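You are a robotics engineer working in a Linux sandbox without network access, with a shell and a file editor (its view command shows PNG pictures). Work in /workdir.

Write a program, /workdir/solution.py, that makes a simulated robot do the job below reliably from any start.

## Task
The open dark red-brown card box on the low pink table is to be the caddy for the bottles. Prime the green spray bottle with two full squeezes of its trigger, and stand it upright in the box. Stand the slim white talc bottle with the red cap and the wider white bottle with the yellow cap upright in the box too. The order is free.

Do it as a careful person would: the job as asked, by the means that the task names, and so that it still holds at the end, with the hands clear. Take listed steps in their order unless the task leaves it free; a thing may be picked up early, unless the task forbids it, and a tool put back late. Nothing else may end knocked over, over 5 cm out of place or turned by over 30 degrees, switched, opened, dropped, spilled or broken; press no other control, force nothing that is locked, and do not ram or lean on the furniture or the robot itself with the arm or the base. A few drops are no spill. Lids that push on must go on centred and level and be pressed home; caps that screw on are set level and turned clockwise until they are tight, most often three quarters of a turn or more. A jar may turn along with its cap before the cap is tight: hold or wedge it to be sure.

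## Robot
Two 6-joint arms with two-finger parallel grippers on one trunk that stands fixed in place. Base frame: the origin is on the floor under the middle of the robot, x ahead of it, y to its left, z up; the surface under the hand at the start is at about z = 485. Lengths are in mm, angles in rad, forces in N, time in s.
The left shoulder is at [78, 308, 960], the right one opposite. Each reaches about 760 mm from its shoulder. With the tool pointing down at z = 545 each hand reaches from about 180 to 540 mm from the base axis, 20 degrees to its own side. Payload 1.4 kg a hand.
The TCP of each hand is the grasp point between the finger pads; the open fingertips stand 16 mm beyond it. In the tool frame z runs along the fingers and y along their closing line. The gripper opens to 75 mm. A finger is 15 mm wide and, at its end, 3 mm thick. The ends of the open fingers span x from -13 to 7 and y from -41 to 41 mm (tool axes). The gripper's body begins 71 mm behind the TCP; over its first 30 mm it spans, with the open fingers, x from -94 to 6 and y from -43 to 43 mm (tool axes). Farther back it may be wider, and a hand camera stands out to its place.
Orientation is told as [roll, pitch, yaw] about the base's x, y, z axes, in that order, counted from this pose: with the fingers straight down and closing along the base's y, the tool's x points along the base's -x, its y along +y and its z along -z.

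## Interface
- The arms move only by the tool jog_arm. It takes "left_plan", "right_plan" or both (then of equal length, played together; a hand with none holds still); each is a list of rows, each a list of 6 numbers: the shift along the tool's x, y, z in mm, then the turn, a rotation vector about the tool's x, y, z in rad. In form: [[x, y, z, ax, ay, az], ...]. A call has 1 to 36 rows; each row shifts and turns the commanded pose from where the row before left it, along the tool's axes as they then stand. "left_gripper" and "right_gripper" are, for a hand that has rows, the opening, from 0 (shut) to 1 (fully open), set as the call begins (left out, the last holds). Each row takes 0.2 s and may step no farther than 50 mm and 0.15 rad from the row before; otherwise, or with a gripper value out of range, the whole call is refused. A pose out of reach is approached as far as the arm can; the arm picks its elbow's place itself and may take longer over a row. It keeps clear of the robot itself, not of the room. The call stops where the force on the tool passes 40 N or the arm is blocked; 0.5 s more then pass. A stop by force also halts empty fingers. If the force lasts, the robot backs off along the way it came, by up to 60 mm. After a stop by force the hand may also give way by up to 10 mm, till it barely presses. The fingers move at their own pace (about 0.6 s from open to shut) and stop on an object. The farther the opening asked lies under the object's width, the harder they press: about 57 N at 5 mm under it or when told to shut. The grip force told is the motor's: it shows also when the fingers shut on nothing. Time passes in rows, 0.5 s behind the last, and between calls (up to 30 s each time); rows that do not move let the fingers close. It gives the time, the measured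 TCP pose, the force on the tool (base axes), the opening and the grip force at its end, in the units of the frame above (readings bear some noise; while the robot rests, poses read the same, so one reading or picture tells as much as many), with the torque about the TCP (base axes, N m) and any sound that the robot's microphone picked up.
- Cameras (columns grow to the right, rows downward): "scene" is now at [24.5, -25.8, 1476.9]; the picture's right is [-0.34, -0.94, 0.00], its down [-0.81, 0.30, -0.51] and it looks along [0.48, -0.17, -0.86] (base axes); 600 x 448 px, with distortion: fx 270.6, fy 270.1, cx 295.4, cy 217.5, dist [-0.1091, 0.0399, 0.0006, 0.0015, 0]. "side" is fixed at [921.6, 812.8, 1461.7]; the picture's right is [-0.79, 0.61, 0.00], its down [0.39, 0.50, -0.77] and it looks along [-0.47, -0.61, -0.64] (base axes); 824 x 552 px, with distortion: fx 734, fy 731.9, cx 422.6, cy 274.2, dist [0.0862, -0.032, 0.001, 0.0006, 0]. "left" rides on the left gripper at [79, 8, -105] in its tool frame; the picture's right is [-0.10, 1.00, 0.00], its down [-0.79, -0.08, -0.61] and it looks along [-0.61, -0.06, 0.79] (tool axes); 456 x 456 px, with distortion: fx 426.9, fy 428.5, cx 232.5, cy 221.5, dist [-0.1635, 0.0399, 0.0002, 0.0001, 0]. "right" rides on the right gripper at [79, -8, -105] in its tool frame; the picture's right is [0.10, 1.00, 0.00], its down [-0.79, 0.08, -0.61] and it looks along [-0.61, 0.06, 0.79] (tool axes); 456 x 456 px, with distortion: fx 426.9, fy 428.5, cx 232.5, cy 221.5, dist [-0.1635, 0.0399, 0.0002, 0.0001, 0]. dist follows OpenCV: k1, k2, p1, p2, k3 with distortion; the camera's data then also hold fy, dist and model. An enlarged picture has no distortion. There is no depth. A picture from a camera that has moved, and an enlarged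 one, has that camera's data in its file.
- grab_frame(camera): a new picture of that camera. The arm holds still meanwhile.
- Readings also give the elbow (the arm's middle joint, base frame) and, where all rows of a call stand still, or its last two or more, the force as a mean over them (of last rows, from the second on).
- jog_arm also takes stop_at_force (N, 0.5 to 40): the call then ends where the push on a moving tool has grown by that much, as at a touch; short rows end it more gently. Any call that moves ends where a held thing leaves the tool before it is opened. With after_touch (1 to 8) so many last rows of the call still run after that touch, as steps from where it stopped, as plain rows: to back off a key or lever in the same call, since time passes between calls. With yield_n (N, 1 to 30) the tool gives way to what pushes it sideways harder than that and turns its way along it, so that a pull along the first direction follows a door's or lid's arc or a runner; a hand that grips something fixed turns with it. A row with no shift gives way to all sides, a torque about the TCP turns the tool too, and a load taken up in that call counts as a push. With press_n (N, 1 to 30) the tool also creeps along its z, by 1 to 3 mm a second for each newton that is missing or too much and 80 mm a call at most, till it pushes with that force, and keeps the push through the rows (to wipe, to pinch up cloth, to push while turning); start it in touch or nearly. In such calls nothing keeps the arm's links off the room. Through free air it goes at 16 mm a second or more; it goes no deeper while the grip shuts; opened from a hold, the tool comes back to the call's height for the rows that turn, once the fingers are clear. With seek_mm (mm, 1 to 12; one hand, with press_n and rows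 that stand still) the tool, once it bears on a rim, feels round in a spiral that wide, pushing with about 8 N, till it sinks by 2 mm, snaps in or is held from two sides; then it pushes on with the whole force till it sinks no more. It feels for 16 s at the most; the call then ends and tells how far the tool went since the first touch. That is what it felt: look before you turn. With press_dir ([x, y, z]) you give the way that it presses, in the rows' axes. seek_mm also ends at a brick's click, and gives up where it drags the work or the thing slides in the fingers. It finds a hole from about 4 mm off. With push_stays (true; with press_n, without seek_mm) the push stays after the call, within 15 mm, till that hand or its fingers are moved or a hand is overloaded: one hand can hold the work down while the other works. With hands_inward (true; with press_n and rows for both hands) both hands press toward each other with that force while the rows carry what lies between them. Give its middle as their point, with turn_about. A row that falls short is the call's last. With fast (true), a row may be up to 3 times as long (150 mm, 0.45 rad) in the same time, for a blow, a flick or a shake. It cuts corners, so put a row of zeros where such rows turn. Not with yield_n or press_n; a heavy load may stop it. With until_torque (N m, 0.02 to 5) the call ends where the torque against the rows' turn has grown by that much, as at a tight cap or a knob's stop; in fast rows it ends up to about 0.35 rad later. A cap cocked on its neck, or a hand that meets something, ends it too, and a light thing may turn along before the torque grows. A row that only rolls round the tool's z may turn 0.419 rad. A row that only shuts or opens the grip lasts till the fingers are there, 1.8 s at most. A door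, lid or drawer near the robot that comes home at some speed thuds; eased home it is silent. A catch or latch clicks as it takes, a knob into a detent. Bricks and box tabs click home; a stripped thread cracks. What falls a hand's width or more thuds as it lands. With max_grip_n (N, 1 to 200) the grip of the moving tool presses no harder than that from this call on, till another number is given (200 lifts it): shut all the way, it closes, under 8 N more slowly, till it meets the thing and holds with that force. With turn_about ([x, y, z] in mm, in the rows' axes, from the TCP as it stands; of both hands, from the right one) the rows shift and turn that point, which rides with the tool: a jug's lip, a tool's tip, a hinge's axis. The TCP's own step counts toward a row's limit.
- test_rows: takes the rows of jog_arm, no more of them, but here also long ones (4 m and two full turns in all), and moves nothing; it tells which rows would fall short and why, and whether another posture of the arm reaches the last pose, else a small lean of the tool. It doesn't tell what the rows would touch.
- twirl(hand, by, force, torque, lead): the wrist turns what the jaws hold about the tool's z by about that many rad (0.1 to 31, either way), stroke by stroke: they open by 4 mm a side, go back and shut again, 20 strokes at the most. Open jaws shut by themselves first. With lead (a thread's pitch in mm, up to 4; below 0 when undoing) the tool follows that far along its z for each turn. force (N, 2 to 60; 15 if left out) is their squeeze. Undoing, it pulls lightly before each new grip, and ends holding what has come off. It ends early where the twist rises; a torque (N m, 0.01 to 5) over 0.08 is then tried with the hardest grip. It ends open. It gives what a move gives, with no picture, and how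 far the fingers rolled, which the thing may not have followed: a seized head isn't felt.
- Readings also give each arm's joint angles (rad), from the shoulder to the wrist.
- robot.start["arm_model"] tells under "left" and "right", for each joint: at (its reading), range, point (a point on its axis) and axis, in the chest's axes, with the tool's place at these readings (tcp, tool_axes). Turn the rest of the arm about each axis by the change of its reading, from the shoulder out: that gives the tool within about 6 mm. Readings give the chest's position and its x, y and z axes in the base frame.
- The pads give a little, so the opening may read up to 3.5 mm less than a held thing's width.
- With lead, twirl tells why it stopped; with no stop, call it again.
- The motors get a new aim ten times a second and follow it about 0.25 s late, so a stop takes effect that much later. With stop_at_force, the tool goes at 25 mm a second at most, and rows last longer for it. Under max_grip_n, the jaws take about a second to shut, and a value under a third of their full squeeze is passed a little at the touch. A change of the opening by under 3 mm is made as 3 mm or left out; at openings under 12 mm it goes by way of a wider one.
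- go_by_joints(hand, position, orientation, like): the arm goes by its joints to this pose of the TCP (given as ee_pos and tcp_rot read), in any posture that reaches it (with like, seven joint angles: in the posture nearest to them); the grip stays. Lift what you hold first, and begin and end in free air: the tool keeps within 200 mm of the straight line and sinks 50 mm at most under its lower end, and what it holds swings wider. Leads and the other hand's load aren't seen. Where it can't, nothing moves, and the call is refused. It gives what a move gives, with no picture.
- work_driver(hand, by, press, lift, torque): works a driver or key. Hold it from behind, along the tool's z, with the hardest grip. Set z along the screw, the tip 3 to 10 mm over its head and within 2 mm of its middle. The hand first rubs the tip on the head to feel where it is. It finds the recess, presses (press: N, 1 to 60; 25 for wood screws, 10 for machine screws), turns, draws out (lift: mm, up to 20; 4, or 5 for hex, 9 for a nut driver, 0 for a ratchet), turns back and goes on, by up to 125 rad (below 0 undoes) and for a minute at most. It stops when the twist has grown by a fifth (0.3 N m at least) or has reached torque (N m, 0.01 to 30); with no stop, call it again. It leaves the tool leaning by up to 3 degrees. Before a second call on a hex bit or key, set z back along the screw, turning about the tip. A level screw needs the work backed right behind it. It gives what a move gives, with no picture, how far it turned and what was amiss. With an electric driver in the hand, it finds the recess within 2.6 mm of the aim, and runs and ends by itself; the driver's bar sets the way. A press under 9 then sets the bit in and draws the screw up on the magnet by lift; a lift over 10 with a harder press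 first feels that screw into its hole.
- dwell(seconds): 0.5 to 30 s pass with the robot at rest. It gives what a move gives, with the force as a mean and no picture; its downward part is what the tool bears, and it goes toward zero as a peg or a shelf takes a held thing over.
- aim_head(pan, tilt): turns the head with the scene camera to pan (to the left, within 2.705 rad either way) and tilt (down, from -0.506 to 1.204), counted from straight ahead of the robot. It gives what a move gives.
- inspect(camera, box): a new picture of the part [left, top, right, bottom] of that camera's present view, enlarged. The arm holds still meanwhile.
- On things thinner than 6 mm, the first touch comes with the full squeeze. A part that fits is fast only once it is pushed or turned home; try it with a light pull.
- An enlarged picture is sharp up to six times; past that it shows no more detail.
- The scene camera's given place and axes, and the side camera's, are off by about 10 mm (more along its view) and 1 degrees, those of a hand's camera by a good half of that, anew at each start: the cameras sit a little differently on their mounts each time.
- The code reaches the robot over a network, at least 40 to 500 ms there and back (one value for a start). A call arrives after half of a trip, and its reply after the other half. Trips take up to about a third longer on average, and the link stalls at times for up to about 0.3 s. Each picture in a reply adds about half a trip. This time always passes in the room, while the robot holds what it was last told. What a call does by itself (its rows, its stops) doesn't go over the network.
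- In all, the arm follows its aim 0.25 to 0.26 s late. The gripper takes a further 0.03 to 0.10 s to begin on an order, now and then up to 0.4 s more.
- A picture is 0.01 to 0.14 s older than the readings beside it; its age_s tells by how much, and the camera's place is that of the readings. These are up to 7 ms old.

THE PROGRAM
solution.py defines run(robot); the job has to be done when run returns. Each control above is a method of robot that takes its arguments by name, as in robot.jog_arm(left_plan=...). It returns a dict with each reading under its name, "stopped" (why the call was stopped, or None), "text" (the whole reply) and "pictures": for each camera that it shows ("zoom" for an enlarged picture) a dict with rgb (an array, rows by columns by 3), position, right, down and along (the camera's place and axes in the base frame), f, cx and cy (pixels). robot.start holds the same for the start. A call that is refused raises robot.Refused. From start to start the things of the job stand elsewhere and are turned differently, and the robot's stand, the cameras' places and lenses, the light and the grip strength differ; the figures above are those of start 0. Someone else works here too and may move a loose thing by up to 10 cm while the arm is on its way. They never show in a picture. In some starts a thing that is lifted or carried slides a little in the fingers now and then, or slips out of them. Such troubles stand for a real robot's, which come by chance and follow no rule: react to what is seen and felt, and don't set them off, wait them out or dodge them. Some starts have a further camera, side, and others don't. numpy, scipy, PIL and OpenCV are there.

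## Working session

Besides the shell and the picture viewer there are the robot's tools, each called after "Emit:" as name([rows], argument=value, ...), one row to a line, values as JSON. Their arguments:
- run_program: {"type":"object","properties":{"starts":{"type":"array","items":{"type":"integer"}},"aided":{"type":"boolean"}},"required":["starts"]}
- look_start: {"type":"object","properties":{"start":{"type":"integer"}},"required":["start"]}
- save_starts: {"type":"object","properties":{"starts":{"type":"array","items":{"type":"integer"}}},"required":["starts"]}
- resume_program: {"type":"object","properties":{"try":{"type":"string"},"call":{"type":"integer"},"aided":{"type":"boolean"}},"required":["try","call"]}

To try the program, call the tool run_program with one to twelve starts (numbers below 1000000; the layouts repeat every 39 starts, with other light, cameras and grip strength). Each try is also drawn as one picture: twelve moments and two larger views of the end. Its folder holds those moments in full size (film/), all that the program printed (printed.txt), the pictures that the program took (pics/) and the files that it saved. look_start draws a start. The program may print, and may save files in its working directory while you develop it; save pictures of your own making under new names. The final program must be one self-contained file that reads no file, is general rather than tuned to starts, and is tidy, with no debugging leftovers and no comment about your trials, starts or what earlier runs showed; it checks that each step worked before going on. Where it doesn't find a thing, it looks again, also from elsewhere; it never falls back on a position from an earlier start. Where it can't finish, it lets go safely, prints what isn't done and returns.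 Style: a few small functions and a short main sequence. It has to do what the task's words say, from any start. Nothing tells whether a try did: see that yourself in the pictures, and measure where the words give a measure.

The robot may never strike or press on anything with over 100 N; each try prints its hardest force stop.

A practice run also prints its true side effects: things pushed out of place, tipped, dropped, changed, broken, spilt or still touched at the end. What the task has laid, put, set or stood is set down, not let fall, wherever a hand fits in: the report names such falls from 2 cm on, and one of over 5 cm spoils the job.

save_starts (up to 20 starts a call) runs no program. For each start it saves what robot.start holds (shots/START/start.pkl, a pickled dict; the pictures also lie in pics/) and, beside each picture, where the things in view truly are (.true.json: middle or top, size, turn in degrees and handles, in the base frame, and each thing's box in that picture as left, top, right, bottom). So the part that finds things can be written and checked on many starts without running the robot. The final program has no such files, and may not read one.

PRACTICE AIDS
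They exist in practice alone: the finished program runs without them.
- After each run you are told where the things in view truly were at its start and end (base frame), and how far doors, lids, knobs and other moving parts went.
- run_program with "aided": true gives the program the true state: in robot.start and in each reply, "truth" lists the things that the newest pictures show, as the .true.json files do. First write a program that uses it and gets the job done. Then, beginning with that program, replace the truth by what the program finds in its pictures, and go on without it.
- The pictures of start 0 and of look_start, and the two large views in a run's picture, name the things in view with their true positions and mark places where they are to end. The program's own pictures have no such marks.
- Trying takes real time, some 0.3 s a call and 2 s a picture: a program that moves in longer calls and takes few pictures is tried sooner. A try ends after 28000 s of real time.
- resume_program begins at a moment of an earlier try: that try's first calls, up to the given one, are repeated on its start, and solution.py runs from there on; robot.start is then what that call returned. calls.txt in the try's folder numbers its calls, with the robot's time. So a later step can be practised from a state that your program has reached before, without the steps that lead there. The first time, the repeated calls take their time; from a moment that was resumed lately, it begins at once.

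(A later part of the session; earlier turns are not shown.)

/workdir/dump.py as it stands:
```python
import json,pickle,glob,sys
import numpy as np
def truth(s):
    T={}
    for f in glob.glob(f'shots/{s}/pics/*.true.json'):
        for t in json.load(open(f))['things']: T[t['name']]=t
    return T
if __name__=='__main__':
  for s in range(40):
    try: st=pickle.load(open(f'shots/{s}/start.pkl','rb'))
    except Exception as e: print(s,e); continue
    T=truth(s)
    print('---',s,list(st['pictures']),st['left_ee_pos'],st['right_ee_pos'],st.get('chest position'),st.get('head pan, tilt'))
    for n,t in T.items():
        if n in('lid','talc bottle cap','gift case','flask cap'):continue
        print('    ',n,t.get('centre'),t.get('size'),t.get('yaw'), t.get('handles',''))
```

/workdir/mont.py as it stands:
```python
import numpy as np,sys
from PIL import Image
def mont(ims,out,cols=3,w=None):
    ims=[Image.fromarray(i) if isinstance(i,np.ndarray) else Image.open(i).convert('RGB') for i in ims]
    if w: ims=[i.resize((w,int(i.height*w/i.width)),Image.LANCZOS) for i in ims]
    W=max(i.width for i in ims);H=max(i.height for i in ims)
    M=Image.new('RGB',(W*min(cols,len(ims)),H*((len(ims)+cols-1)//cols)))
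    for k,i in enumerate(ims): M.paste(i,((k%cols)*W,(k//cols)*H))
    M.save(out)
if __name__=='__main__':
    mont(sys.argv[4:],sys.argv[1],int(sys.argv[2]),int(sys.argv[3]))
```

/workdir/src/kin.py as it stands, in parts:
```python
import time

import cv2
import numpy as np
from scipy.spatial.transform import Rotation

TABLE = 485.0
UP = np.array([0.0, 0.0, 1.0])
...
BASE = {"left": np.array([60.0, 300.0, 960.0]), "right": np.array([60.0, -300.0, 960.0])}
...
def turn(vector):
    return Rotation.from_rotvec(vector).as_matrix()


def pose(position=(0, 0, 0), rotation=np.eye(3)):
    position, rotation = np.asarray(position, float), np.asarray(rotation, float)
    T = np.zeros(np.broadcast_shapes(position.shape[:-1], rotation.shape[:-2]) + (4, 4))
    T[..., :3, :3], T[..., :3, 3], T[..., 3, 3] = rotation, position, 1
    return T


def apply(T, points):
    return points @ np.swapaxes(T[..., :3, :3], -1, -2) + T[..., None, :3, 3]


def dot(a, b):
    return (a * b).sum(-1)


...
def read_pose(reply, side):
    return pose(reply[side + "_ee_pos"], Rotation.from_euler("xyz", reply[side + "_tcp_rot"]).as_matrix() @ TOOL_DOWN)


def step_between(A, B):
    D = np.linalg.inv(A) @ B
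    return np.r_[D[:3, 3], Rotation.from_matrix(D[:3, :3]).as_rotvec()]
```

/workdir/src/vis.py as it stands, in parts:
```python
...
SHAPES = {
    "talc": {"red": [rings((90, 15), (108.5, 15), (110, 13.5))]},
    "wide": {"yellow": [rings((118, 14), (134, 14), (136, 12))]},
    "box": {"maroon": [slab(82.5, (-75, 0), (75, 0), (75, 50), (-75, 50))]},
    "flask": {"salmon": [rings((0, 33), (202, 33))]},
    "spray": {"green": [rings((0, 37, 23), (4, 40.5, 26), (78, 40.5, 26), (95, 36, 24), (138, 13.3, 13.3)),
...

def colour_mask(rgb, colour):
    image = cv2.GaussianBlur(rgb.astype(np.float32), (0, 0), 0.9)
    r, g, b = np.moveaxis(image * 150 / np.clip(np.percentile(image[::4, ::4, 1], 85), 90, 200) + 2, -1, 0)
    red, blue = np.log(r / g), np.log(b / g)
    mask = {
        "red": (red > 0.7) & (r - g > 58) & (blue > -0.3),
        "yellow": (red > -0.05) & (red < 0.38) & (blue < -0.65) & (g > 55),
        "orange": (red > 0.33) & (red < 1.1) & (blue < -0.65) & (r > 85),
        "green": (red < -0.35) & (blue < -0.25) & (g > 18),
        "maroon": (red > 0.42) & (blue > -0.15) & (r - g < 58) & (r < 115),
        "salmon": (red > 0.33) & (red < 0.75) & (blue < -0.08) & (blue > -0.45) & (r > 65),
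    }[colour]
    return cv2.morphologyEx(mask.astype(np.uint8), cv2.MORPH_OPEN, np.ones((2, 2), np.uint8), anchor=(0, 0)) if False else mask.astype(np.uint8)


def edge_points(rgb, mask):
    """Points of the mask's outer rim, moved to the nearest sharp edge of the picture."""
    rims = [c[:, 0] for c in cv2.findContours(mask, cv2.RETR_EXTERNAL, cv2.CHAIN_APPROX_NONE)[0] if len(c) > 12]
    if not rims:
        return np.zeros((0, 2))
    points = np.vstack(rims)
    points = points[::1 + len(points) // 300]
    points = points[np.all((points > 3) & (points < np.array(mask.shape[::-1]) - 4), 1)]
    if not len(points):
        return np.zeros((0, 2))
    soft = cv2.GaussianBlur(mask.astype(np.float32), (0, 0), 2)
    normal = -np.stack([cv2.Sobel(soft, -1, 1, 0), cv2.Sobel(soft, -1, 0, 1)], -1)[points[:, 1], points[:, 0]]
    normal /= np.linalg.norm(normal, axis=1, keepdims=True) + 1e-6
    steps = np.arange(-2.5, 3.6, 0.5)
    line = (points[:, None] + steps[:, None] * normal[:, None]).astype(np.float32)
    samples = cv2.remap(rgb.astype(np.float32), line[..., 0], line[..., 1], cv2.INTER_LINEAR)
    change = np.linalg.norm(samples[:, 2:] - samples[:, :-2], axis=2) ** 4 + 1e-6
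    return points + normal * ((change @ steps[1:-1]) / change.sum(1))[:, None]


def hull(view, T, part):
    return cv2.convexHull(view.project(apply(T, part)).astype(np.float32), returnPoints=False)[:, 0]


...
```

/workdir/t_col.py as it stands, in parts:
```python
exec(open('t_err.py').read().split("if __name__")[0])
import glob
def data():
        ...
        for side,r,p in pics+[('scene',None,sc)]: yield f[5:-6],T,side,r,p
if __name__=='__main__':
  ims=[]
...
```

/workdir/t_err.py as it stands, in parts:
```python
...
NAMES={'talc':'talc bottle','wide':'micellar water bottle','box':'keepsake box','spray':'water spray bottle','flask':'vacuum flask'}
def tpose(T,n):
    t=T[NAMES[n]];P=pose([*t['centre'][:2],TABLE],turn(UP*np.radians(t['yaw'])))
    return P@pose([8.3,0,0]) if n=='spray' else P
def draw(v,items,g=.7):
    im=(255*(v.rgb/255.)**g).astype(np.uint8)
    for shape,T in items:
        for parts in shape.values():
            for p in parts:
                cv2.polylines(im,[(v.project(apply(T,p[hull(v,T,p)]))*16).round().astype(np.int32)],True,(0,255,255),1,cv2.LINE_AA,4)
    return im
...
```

View /workdir/pics/z.png

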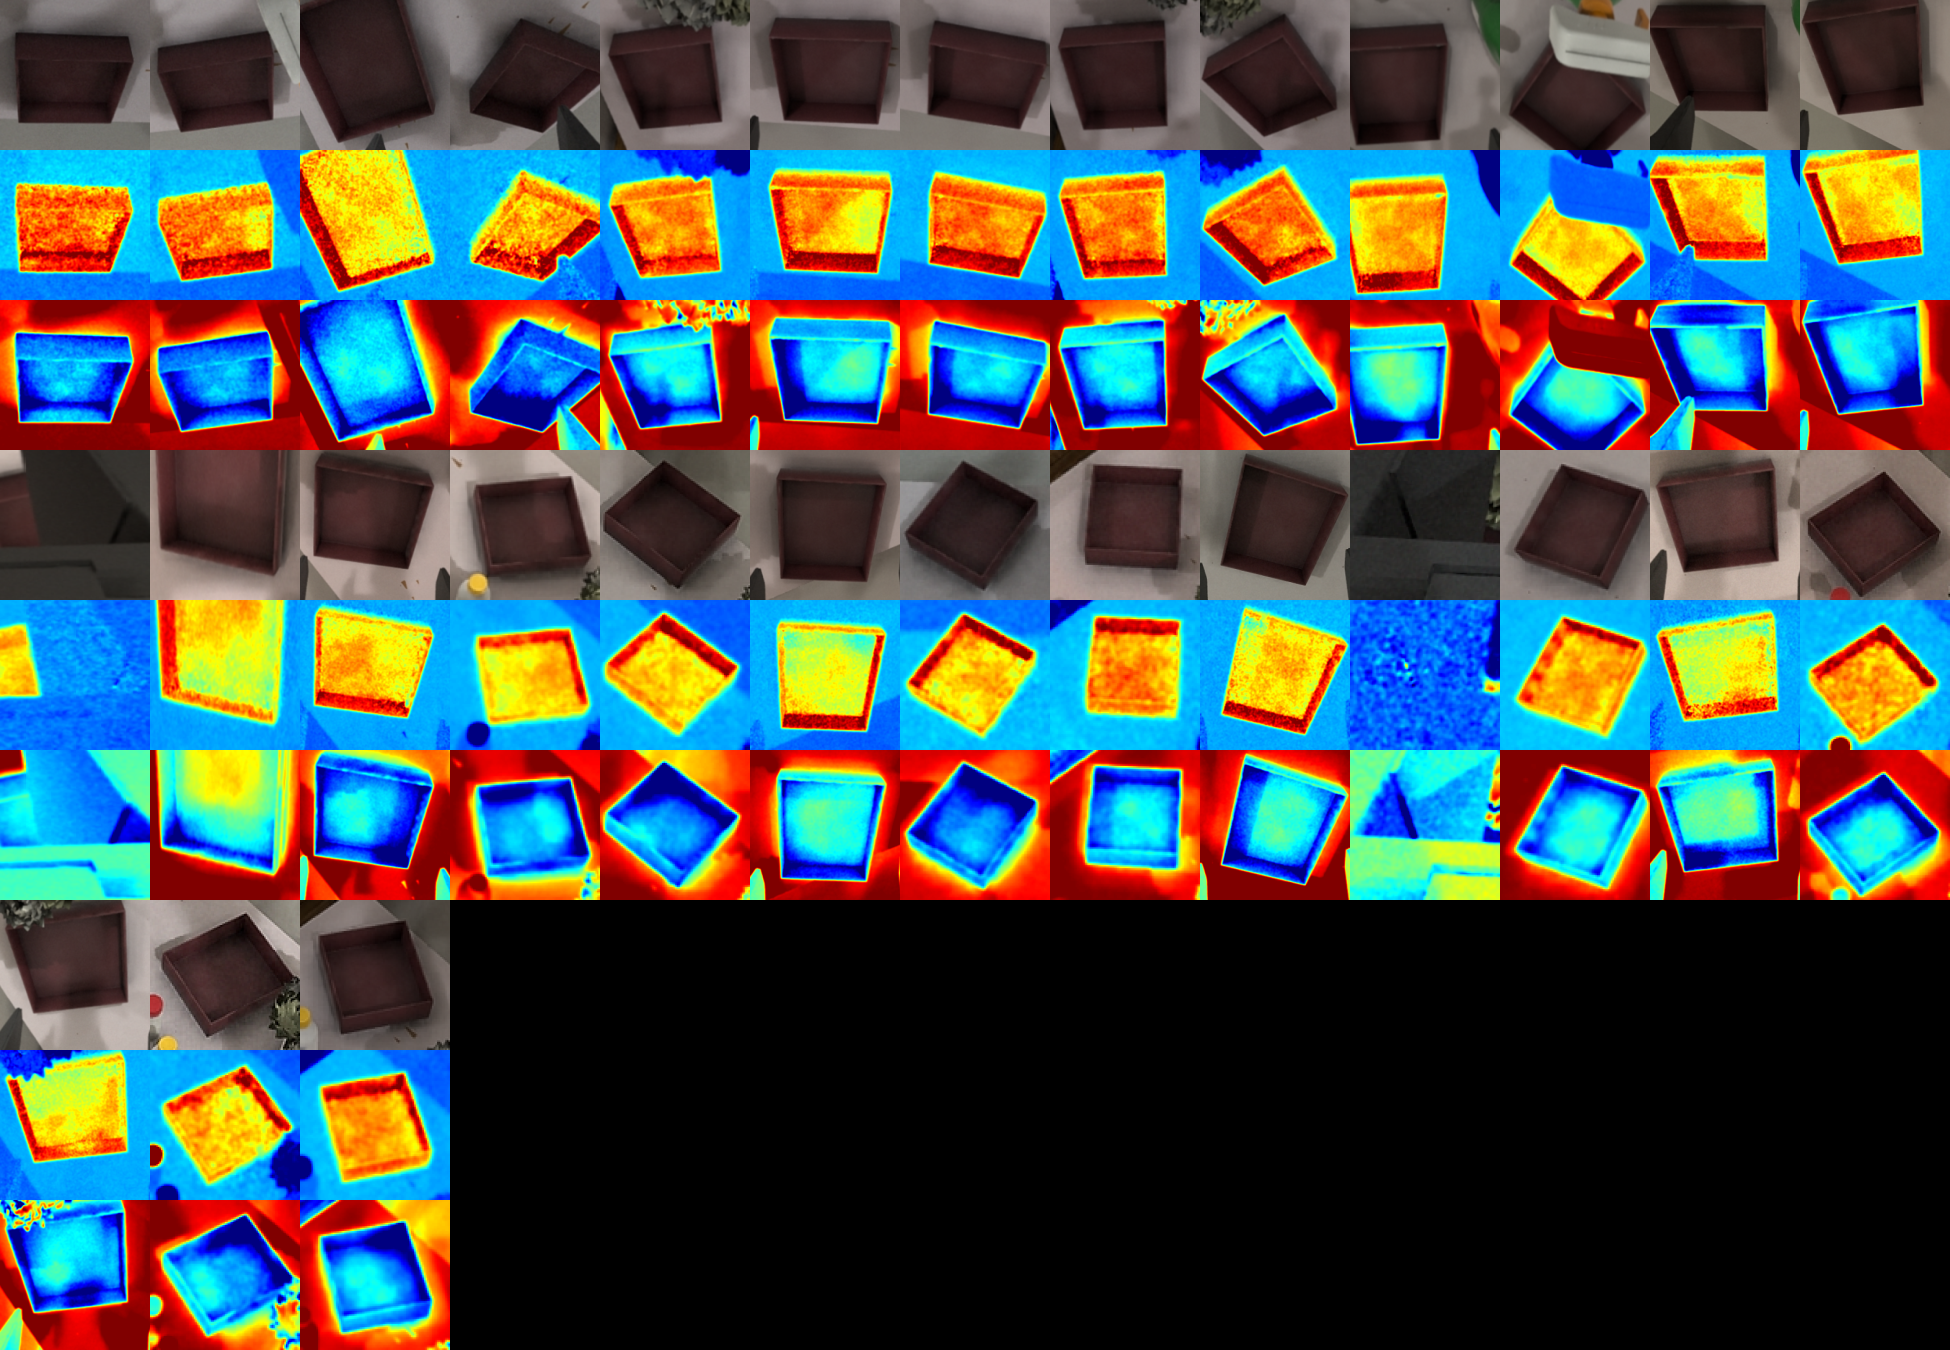

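```bash
cd /workdir; cat > src/cam.py <<'E'


# ---------------------------------------------------------------- pictures

class View:
    """A picture without distortion, with its camera's pose and its colours measured against the table's."""

    def __init__(self, picture):
        self.K = np.array([[picture["f"], 0, picture["cx"]], [0, picture.get("fy", picture["f"]), picture["cy"]], [0, 0, 1]])
        self.rgb = np.ascontiguousarray(picture["rgb"])
        if "dist" in picture:
            self.rgb = cv2.undistort(self.rgb, self.K, np.asarray(picture["dist"], float))
        axes = np.array([picture["right"], picture["down"], picture["along"]]).T
        self.pose = pose(picture["position"], Rotation.from_matrix(axes).as_matrix())
        image = cv2.GaussianBlur(self.rgb.astype(np.float32), (0, 0), 1.0) + 2
        r, g, b = np.moveaxis(image * 150 / table_colour(image), -1, 0)
        red, blue = np.log(r / g), np.log(b / g)
        self.grey = g
        self.masks = {name: mask.astype(np.uint8) for name, mask in {
            "red": (red > 0.5) & (r - g > 48) & (blue > -0.25),
            "yellow": (red > -0.2) & (red < 0.26) & (blue < -0.55) & (g > 50),
            "orange": (red > 0.24) & (red < 1.0) & (blue < -0.6) & (r > 85),
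            "green": (red < -0.35) & (blue < -0.15) & (g > 15),
            "maroon": (red + blue > 0.17) & (blue > -0.1) & (r - g < 48) & (g < 100),
            "salmon": (red > 0.18) & (red < 0.6) & (blue < -0.06) & (blue > -0.45) & (r > 55),
            "leaf": (red + blue < -0.08) & (red > -0.45) & (red < 0.02) & (blue > -0.6),
            "pale": (np.abs(red) < 0.15) & (np.abs(blue) < 0.15) & (g > 65),
        }.items()}

    def project(self, points):
        local = (points - self.pose[:3, 3]) @ self.pose[:3, :3]
        return local[..., :2] / np.maximum(local[..., 2:], 15) * self.K.diagonal()[:2] + self.K[:2, 2]

    def ray(self, pixel):
        return self.pose[:3, :3] @ np.linalg.solve(self.K, [pixel[0], pixel[1], 1])

    def at_height(self, pixel, z):
        ray = self.ray(pixel)
        return self.pose[:3, 3] + ray * (z - self.pose[2, 3]) / min(ray[2], -1e-3)

    def depth(self, point):
        return dot(point - self.pose[:3, 3], self.pose[:3, 2])


def table_colour(image):
    """The pinkest of the picture's bright, nearly grey colours."""
    pixels = image[::4, ::4].reshape(-1, 3)
    red, blue = np.log(pixels[:, ::2] / pixels[:, 1:2]).T
    pale = (pixels[:, 1] > 0.6 * np.percentile(pixels[:, 1], 90)) & (np.abs(red) < 0.3) & (np.abs(blue) < 0.25)
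    if pale.sum() < 100:
        return np.array([155.0, 143.0, 143.0])
    pink = (red + blue)[pale]
    return np.median(pixels[pale][pink >= np.percentile(pink, 65)], 0)


def grow(mask, radius):
    return cv2.dilate(mask, cv2.getStructuringElement(cv2.MORPH_ELLIPSE, (2 * int(radius) + 1,) * 2))
E
python3 - <<'E'
s=open('/workdir/src/vis.py').read()
head=s[:s.index('def colour_mask')]
edge=s[s.index('def edge_points'):s.index('def hull')]
open('/workdir/src/vis.py','w').write(head+'''def centre_of(T, name):
    return apply(T, list(SHAPES[name].values())[-1][0]).mean(0)


'''+edge+'''def outline(view, T, part):
    corners = view.project(apply(T, part))
    return corners[cv2.convexHull(corners.astype(np.float32), returnPoints=False)[:, 0]]


def silhouette(view, T, parts):
    mask = np.zeros(view.rgb.shape[:2], np.uint8)
    for part in parts:
        cv2.fillConvexPoly(mask, outline(view, T, part).round().astype(np.int32), 1)
    return mask


def outside(view, T, parts, points):
    """How many pixels each point lies outside the parts' joint outline."""
    distances = []
    for part in parts:
        corners = outline(view, T, part)
        side = np.roll(corners, -1, 0) - corners
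        normal = side[:, ::-1] * [1, -1] / (np.linalg.norm(side, axis=1, keepdims=True) + 1e-9)
        distances.append((points @ normal.T - dot(corners, normal)).max(1))
    return np.min(distances, 0)


def align(view, name, T, reach):
    """How well the thing's colours match at the best shift across the view (mm at most), and that shift."""
    depth = view.depth(centre_of(T, name))
    pad = int(np.clip(reach * view.K[0, 0] / max(depth, 50) / 2, 1, 110))
    score = np.zeros((2 * pad + 1,) * 2, np.float32)
    for colour, parts in SHAPES[name].items():
        inside = silhouette(view, T, parts)[::2, ::2]
        template = (2.0 * inside - grow(inside, 3)) / np.sqrt(inside.sum() + 10)
        score += cv2.matchTemplate(np.pad(view.masks[colour][::2, ::2], pad).astype(np.float32),
                                   template.astype(np.float32), cv2.TM_CCORR)
    away = np.linspace(-1, 1, 2 * pad + 1) ** 2
    _, best, _, where = cv2.minMaxLoc(score * (1 - 0.15 * (away + away[:, None])))
    return best, view.pose[:3, :2] @ (2.0 * (np.array(where) - pad)) * depth / view.K[0, 0]


def fit(view, name, T, spread, shift):
    """Move the thing until its outline lies on the rims of its colours; spread is the covariance of that move.

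    Gives the pose, the move (shift and turn about the thing's centre), its covariance and how well it all matches.
    """
    shape, centre = SHAPES[name], centre_of(T, name)
    x, nudges = np.r_[shift, 0, 0, 0], np.diag([0.2, 0.2, 0.2, 0.002, 0.002, 0.002])
    scale = view.K[0, 0] / max(view.depth(centre), 50)

    def moved(x):
        return pose(centre + x[:3], turn(x[3:])) @ pose(-centre) @ T

    def errors(x):
        return np.concatenate([outside(view, moved(x), shape[c], rims[c]) for c in shape])

    for slack, tolerances in ((12 * scale + 3, (16, 8, 4)), (3 * scale + 3, (4, 2, 1.2))):
        rims = {}
        for colour, parts in shape.items():
            near = cv2.distanceTransform(1 - silhouette(view, moved(x), parts), cv2.DIST_L2, 3)
            points = edge_points(view.rgb, view.masks[colour] * (near < slack + 4))
            rims[colour] = points[near[tuple(points.astype(int).T[::-1])] < slack]
        if sum(map(len, rims.values())) < 12:
            return T, x, spread, 0.0
        for tolerance in np.repeat(tolerances, 3):
            e = errors(x)
            J = np.stack([(errors(x + d) - e) / d.sum() for d in nudges], 1)
            w = np.where(e > 0, 1 / (1 + (e / tolerance) ** 2), 1 / (1 + (e / tolerance) ** 2) ** 2) * 30 / len(e)
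            information = J.T @ (J * w[:, None]) + np.linalg.inv(spread)
            x = x - np.linalg.solve(information, J.T @ (w * e) + np.linalg.solve(spread, x))
    return moved(x), x, np.linalg.inv(information), match(view, name, moved(x))


def match(view, name, T):
    """The share of the thing's outline that shows its colour just inside and not just outside."""
    hits = total = 0
    for colour, parts in SHAPES[name].items():
        inside, mask = silhouette(view, T, parts), view.masks[colour]
        rim = inside & grow(1 - inside, 1)
        spill = grow(mask & (1 - grow(inside, 3)), 4)
        hits += (rim & grow(mask & inside, 2) & (1 - spill)).sum()
        total += max(rim.sum(), 0.6 * cv2.arcLength(outline(view, T, parts[0]).astype(np.float32), True))
    return hits / total


def in_work_area(point):
    return 40 < point[0] < 800 and abs(point[1]) < 540


def detect(view, name):
    """The thing's pose where it stands upright at the table's height anywhere in the view, and how well it matches."""
    colour, parts = next(iter(SHAPES[name].items()))
    height = parts[0][:, 2].mean()
    spread = np.diag([50, 50, 1.5, 0.004, 0.004, 0.3 if name in YAW_SEEDS else 1e-3]) ** 2
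    count, labels = cv2.connectedComponents(grow(view.masks[colour], 3))
    found = [(None, 0.0)]
    for label in range(1, count):
        rows, columns = np.nonzero((labels == label) & (view.masks[colour] > 0))
        if len(rows) < 20:
            continue
        place = view.at_height((columns.mean(), rows.mean()), TABLE + height) - UP * height
        size = len(rows) / cv2.contourArea(outline(view, pose(place), parts[0]).astype(np.float32)).__add__(1)
        if not (in_work_area(place) and 0.12 < size < 2):
            continue
        seeds = [pose(place, turn(UP * yaw)) for yaw in YAW_SEEDS.get(name, [0])]
        ranked = sorted(((*align(view, name, T, 35), T) for T in seeds), key=lambda seed: -seed[0])
        for _, shift, T in ranked[:3]:
            T, _, _, quality = fit(view, name, T, spread, shift)
            inside = silhouette(view, T, parts)
            if view.masks["pale"][grow(inside, 8) > inside].mean() > 0.15:
                found.append((standing(T), quality))
    return max(found, key=lambda candidate: candidate[1])


def standing(T, z=TABLE):
    return pose([T[0, 3], T[1, 3], z], turn(UP * np.arctan2(T[1, 0], T[0, 0])))


def detect_posy(view):
    """The densest patch of grey-green petals on the table, or None."""
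    light = np.log(view.grey)
    busy = np.abs(light - cv2.GaussianBlur(light, (0, 0), 3)).clip(0, 0.25) * view.masks["leaf"]
    density = cv2.GaussianBlur(busy, (0, 0), 45 * view.K[0, 0] / (view.pose[2, 3] - TABLE))
    for index in np.argsort(-density[::2, ::2], axis=None)[:3000]:
        row, column = 2 * np.array(np.unravel_index(index, density[::2, ::2].shape))
        place = view.at_height((column, row), TABLE + 165)
        if in_work_area(place):
            print("posy", density[row, column]) if DEBUG else 0
            return standing(pose(place)) if density[row, column] > 0.03 else None
    return None


def finger_edges(view):
    """For each open finger, how well its outline shows at each shift from where the view expects it."""
    def slopes(image):
        image = cv2.GaussianBlur(image.astype(np.float32), (0, 0), 1)
        return np.dstack([cv2.Sobel(image, -1, 1, 0), cv2.Sobel(image, -1, 0, 1)]).clip(-0.5, 0.5)

    maps = []
    for mirror in ([1, -1, 1], [1, 1, 1]):
        drawn = np.zeros(np.array(view.grey.shape) * 4, np.uint8)
        cv2.fillPoly(drawn, [(view.project(FINGER * mirror) * 4 + 1.5).round().astype(np.int32)], 255)
        drawn = cv2.resize(drawn, None, fx=0.25, fy=0.25, interpolation=cv2.INTER_AREA) / -255.0
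        u, v = view.project(FINGER[4] * mirror).round().astype(int)
        template = slopes(drawn)[v - 8:v + 55, u - 45:u + 45]
        maps.append(cv2.matchTemplate(slopes(np.log(view.grey))[v - 58:v + 105, u - 95:u + 95], template, cv2.TM_CCORR))
    return np.array(maps)


def mount_correction(view, maps):
    """The move of the hand camera, in the tool's frame, that puts both fingertips where the maps show them."""
    tips = FINGER[4] * np.array([[1, -1, 1], [1, 1, 1]])
    shifts = []
    for scores in maps:
        weight = np.maximum(scores - 0.9 * scores.max(), 0)
        weight *= grow((scores == scores.max()).astype(np.uint8), 3)
        shifts.append((np.indices(scores.shape)[::-1] * weight).sum((1, 2)) / weight.sum() - 50)
    seen, origin = view.project(tips) + shifts, view.pose[:3, 3]

    def moved(x):
        return pose(origin + x[:3], turn(x[3:])) @ pose(-origin)

    def errors(x):
        return np.r_[(view.project(apply(np.linalg.inv(moved(x)), tips)) - seen).ravel(), x[:3] / 5, x[3:] / 0.008]

    return moved(least_squares(errors, np.zeros(6)).x)
''')
s=open('/workdir/src/vis.py').read()
s=s.replace('''

def centre_of''','''YAW_SEEDS = {"box": np.radians(np.arange(0, 180, 15)), "spray": np.radians(np.arange(0, 360, 15))}
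FINGER = np.array([[-26, 37.5, -10], [-15.5, 37.5, 3], [-4.3, 37.5, 14], [5.5, 37.5, 14.5], [5.5, 39, 15],
                   [5.5, 40.4, 15], [5.5, 42.8, 1], [5.5, 45.2, -11], [5.5, 49, -20]])


def centre_of''',1).replace("}\n\nYAW","}\nYAW")
s=s.replace("cv2.contourArea(outline(view, pose(place), parts[0]).astype(np.float32)).__add__(1)","(cv2.contourArea(outline(view, pose(place), parts[0]).astype(np.float32)) + 1)")
open('/workdir/src/vis.py','w').write(s)
k=open('/workdir/src/kin.py').read().replace("import time\n\n","").replace("from scipy.spatial","from scipy.optimize import least_squares\nfrom scipy.spatial").replace("TABLE = 485.0","DEBUG = True\nTABLE = 485.0")
open('/workdir/src/kin.py','w').write(k)
E
cat > t_det.py <<'E'
exec(open('t_col.py').read().split("if __name__")[0].replace("if __name__","",0).split("\nif __name__")[0]) if 0 else None
exec(open('t_err.py').read().split("if __name__")[0])
import glob,time
from dump import truth
ims=[]
def rep(tag,v,T):
    out=tag;t0=time.time();items=[]
    for n in('talc','wide','box','spray','flask'):
        P,q=detect(v,n)
        if P is None: out+=' |%s --            '%n[0]; continue
        items.append((SHAPES[n],P))
        if NAMES[n] not in T: out+=' |%s ?? %.2f'%(n[0],q);continue
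        R=tpose(T,n);d=(P-R)[:2,3];y=np.degrees(step_between(R,P)[5]);y=(y+90)%180-90 if n=='box' else y
        out+=' |%s %4.0f %4.0f %s %.2f'%(n[0],*d,'%3.0f'%y if n in YAW_SEEDS else '',q)
    global DEBUG
    DEBUG=False
    P=detect_posy(v)
    out+=' posy '+(str((P[:2,3]-T['white silk posy']['centre'][:2]).round()) if P is not None else '--')
    print(out,'%.1fs'%(time.time()-t0));return items
if __name__=='__main__':
  for f in sorted(glob.glob('runs/007*/d.pkl')):
    st,T,log,pics,sc=pickle.load(open(f,'rb'))
    v=View(sc);ims.append(draw(v,rep(f[14:-6].rjust(2),v,T)))
  print('plate',v.at_height((300,303),893))
  for f in sorted(glob.glob('runs/007*/d.pkl')):
    st,T,log,pics,sc=pickle.load(open(f,'rb'))
    for side in BASE:
        maps=0;o=f[14:-6].rjust(2)+side[0]
        for sd,r,p in [(side,st,st['pictures'][side])]+pics:
            if sd!=side: continue
            v=View(p);v.pose=np.linalg.inv(read_pose(r,side))@v.pose
            m=finger_edges(v);C=mount_correction(v,m);o+=' %s %s'%((C@v.pose-v.pose)[:3,3],m.max((1,2)).round())
        print(o)
E
python3 t_det.py
```

```text
 0 |t    6   -6  0.53 |w   11   -7  0.65 |b   11   -5 -89 0.71 |s    7   -8   3 0.27 |f --             posy [3. 3.] 0.5sTraceback (most recent call last):
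  File "/workdir/t_det.py", line 23, in <module>
    v=View(sc);ims.append(draw(v,rep(f[14:-6].rjust(2),v,T)))
                          ~~~~^^^^^^^^^^^^^^^^^^^^^^^^^^^^^^
  File "<string>", line 14, in draw
NameError: name 'hull' is not defined
```

```bash
cd /workdir && ls -la . src runs && cat src/kin.py src/cam.py
```

```text
.:
total 80
drwxr-xr-x  7 agent agent 4096 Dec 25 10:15 .
drwxr-xr-x 22 root  root  4096 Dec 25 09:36 ..
-rw-r--r--  1 agent agent  684 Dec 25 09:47 dump.py
-rw-r--r--  1 agent agent 2027 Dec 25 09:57 exp1.py
-rw-r--r--  1 agent agent 1846 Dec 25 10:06 exp2.py
-rw-r--r--  1 agent agent 1340 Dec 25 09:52 geo.py
-rw-r--r--  1 agent agent  575 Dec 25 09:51 mont.py
drwxr-xr-x  2 agent agent 4096 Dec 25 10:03 pics
drwxr-xr-x 15 agent agent 4096 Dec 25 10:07 runs
drwxr-xr-x 42 agent agent 4096 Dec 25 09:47 shots
-rw-r--r--  1 agent agent 4762 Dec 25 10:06 solution.py
drwxr-xr-x  2 agent agent 4096 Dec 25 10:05 src
drwxr-xr-x  3 agent agent 4096 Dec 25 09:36 start0
-rw-r--r--  1 agent agent 1245 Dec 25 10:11 t_col.py
-rw-r--r--  1 agent agent 1608 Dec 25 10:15 t_det.py
-rw-r--r--  1 agent agent 2103 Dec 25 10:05 t_err.py
-rw-r--r--  1 agent agent 1895 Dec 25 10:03 t_f.py
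-rw-r--r--  1 agent agent 1118 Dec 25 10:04 t_f2.py

runs:
total 60
drwxr-xr-x 15 agent agent 4096 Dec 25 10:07 .
drwxr-xr-x  7 agent agent 4096 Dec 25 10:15 ..
drwxr-xr-x  4 agent agent 4096 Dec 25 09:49 003_start1
drwxr-xr-x  4 agent agent 4096 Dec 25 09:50 004_start1
drwxr-xr-x  4 agent agent 4096 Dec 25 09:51 005_start1
drwxr-xr-x  4 agent agent 4096 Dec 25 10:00 006_start1
drwxr-xr-x  4 agent agent 4096 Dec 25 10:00 006_start14
drwxr-xr-x  4 agent agent 4096 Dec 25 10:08 007_start0
drwxr-xr-x  4 agent agent 4096 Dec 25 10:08 007_start17
drwxr-xr-x  4 agent agent 4096 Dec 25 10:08 007_start20
drwxr-xr-x  4 agent agent 4096 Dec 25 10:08 007_start25
drwxr-xr-x  4 agent agent 4096 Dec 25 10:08 007_start4
drwxr-xr-x  4 agent agent 4096 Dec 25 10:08 007_start5
drwxr-xr-x  4 agent agent 4096 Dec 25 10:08 007_start7
drwxr-xr-x  4 agent agent 4096 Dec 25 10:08 007_start8

src:
total 28
drwxr-xr-x 2 agent agent  4096 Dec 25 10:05 .
drwxr-xr-x 7 agent agent  4096 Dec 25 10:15 ..
-rw-r--r-- 1 agent agent  2807 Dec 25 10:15 cam.py
-rw-r--r-- 1 agent agent  2957 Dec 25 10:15 kin.py
-rw-r--r-- 1 agent agent 10701 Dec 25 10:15 vis.py
import cv2
import numpy as np
from scipy.optimize import least_squares
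from scipy.spatial.transform import Rotation

DEBUG = True
TABLE = 485.0
UP = np.array([0.0, 0.0, 1.0])
TOOL_DOWN = np.diag([-1.0, 1.0, -1.0])
BASE = {"left": np.array([60.0, 300.0, 960.0]), "right": np.array([60.0, -300.0, 960.0])}
SHOULDER, UPPER, FORE, CRANK, WRIST = 20.0, 264.0, 252.2, 0.2402, 74.0
WRIST_TO_TCP = np.array([44.5, 0.0, 166.0])
LOW = np.array([-2.5, -1.53, 0.24, -1.53, -1.53, -2.05])
HIGH = np.array([2.5, 2.05, 3.05, 1.53, 1.53, 2.05])


def turn(vector):
    return Rotation.from_rotvec(vector).as_matrix()


def pose(position=(0, 0, 0), rotation=np.eye(3)):
    position, rotation = np.asarray(position, float), np.asarray(rotation, float)
    T = np.zeros(np.broadcast_shapes(position.shape[:-1], rotation.shape[:-2]) + (4, 4))
    T[..., :3, :3], T[..., :3, 3], T[..., 3, 3] = rotation, position, 1
    return T


def apply(T, points):
    return points @ np.swapaxes(T[..., :3, :3], -1, -2) + T[..., None, :3, 3]


def dot(a, b):
    return (a * b).sum(-1)


def tool_axes(heading, tilt, flip=False):
    """Fingers closing level, leaning from straight down toward the heading; flipped puts the camera on top."""
    return turn(UP * heading) @ turn([0, -tilt, 0]) @ TOOL_DOWN @ turn(UP * np.pi * flip)


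def forward(side, q):
    R = turn(UP * q[0])
    p = BASE[side] + R @ [SHOULDER, 0, 0]
    for length, angle in ((UPPER, q[1]), (FORE, q[1] + q[2] - CRANK), (WRIST, q[1] + q[2] + q[3])):
        p = p + R @ [length * np.sin(angle), 0, length * np.cos(angle)]
    R = R @ turn([0, q[1] + q[2] + q[3], 0]) @ turn([-q[4], 0, 0]) @ turn(UP * q[5])
    return pose(p + R @ WRIST_TO_TCP, R)


def inverse(side, T):
    """Joint angles for tool poses (any leading shape); the elbow is at its straight limit where out of reach."""
    x, z = T[..., :3, 0], T[..., :3, 2]
    w = T[..., :3, 3] - T[..., :3, :3] @ WRIST_TO_TCP - BASE[side]
    swing = np.arctan2(w[..., 1], w[..., 0])
    out = np.stack([np.cos(swing), np.sin(swing), 0 * swing], -1)
    pitch = np.arctan2(dot(z, out), z[..., 2]) % (2 * np.pi)
    r = dot(w, out) - SHOULDER - WRIST * np.sin(pitch)
    h = w[..., 2] - WRIST * np.cos(pitch)
    bend = np.arccos(np.clip((r * r + h * h - UPPER ** 2 - FORE ** 2) / (2 * UPPER * FORE), -1, 1))
    lift = np.arctan2(r, h) - np.arctan2(FORE * np.sin(bend), UPPER + FORE * np.cos(bend))
    x0 = out * np.cos(pitch)[..., None] - UP * np.sin(pitch)[..., None]
    roll = np.arctan2(dot(x, np.cross(z, x0)), dot(x, x0))
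    yaw = np.arcsin(np.clip(dot(z, np.cross(UP, out)), -1, 1))
    return np.stack([swing, lift, bend + CRANK, pitch - lift - bend - CRANK, yaw, roll], -1)


def read_pose(reply, side):
    return pose(reply[side + "_ee_pos"], Rotation.from_euler("xyz", reply[side + "_tcp_rot"]).as_matrix() @ TOOL_DOWN)


def step_between(A, B):
    D = np.linalg.inv(A) @ B
    return np.r_[D[:3, 3], Rotation.from_matrix(D[:3, :3]).as_rotvec()]


# ---------------------------------------------------------------- pictures

class View:
    """A picture without distortion, with its camera's pose and its colours measured against the table's."""

    def __init__(self, picture):
        self.K = np.array([[picture["f"], 0, picture["cx"]], [0, picture.get("fy", picture["f"]), picture["cy"]], [0, 0, 1]])
        self.rgb = np.ascontiguousarray(picture["rgb"])
        if "dist" in picture:
            self.rgb = cv2.undistort(self.rgb, self.K, np.asarray(picture["dist"], float))
        axes = np.array([picture["right"], picture["down"], picture["along"]]).T
        self.pose = pose(picture["position"], Rotation.from_matrix(axes).as_matrix())
        image = cv2.GaussianBlur(self.rgb.astype(np.float32), (0, 0), 1.0) + 2
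        r, g, b = np.moveaxis(image * 150 / table_colour(image), -1, 0)
        red, blue = np.log(r / g), np.log(b / g)
        self.grey = g
        self.masks = {name: mask.astype(np.uint8) for name, mask in {
            "red": (red > 0.5) & (r - g > 48) & (blue > -0.25),
            "yellow": (red > -0.2) & (red < 0.26) & (blue < -0.55) & (g > 50),
            "orange": (red > 0.24) & (red < 1.0) & (blue < -0.6) & (r > 85),
            "green": (red < -0.35) & (blue < -0.15) & (g > 15),
            "maroon": (red + blue > 0.17) & (blue > -0.1) & (r - g < 48) & (g < 100),
            "salmon": (red > 0.18) & (red < 0.6) & (blue < -0.06) & (blue > -0.45) & (r > 55),
            "leaf": (red + blue < -0.08) & (red > -0.45) & (red < 0.02) & (blue > -0.6),
            "pale": (np.abs(red) < 0.15) & (np.abs(blue) < 0.15) & (g > 65),
        }.items()}

    def project(self, points):
        local = (points - self.pose[:3, 3]) @ self.pose[:3, :3]
        return local[..., :2] / np.maximum(local[..., 2:], 15) * self.K.diagonal()[:2] + self.K[:2, 2]

    def ray(self, pixel):
        return self.pose[:3, :3] @ np.linalg.solve(self.K, [pixel[0], pixel[1], 1])

    def at_height(self, pixel, z):
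        ray = self.ray(pixel)
        return self.pose[:3, 3] + ray * (z - self.pose[2, 3]) / min(ray[2], -1e-3)

    def depth(self, point):
        return dot(point - self.pose[:3, 3], self.pose[:3, 2])


def table_colour(image):
    """The pinkest of the picture's bright, nearly grey colours."""
    pixels = image[::4, ::4].reshape(-1, 3)
    red, blue = np.log(pixels[:, ::2] / pixels[:, 1:2]).T
    pale = (pixels[:, 1] > 0.6 * np.percentile(pixels[:, 1], 90)) & (np.abs(red) < 0.3) & (np.abs(blue) < 0.25)
    if pale.sum() < 100:
        return np.array([155.0, 143.0, 143.0])
    pink = (red + blue)[pale]
    return np.median(pixels[pale][pink >= np.percentile(pink, 65)], 0)


def grow(mask, radius):
    return cv2.dilate(mask, cv2.getStructuringElement(cv2.MORPH_ELLIPSE, (2 * int(radius) + 1,) * 2))
```

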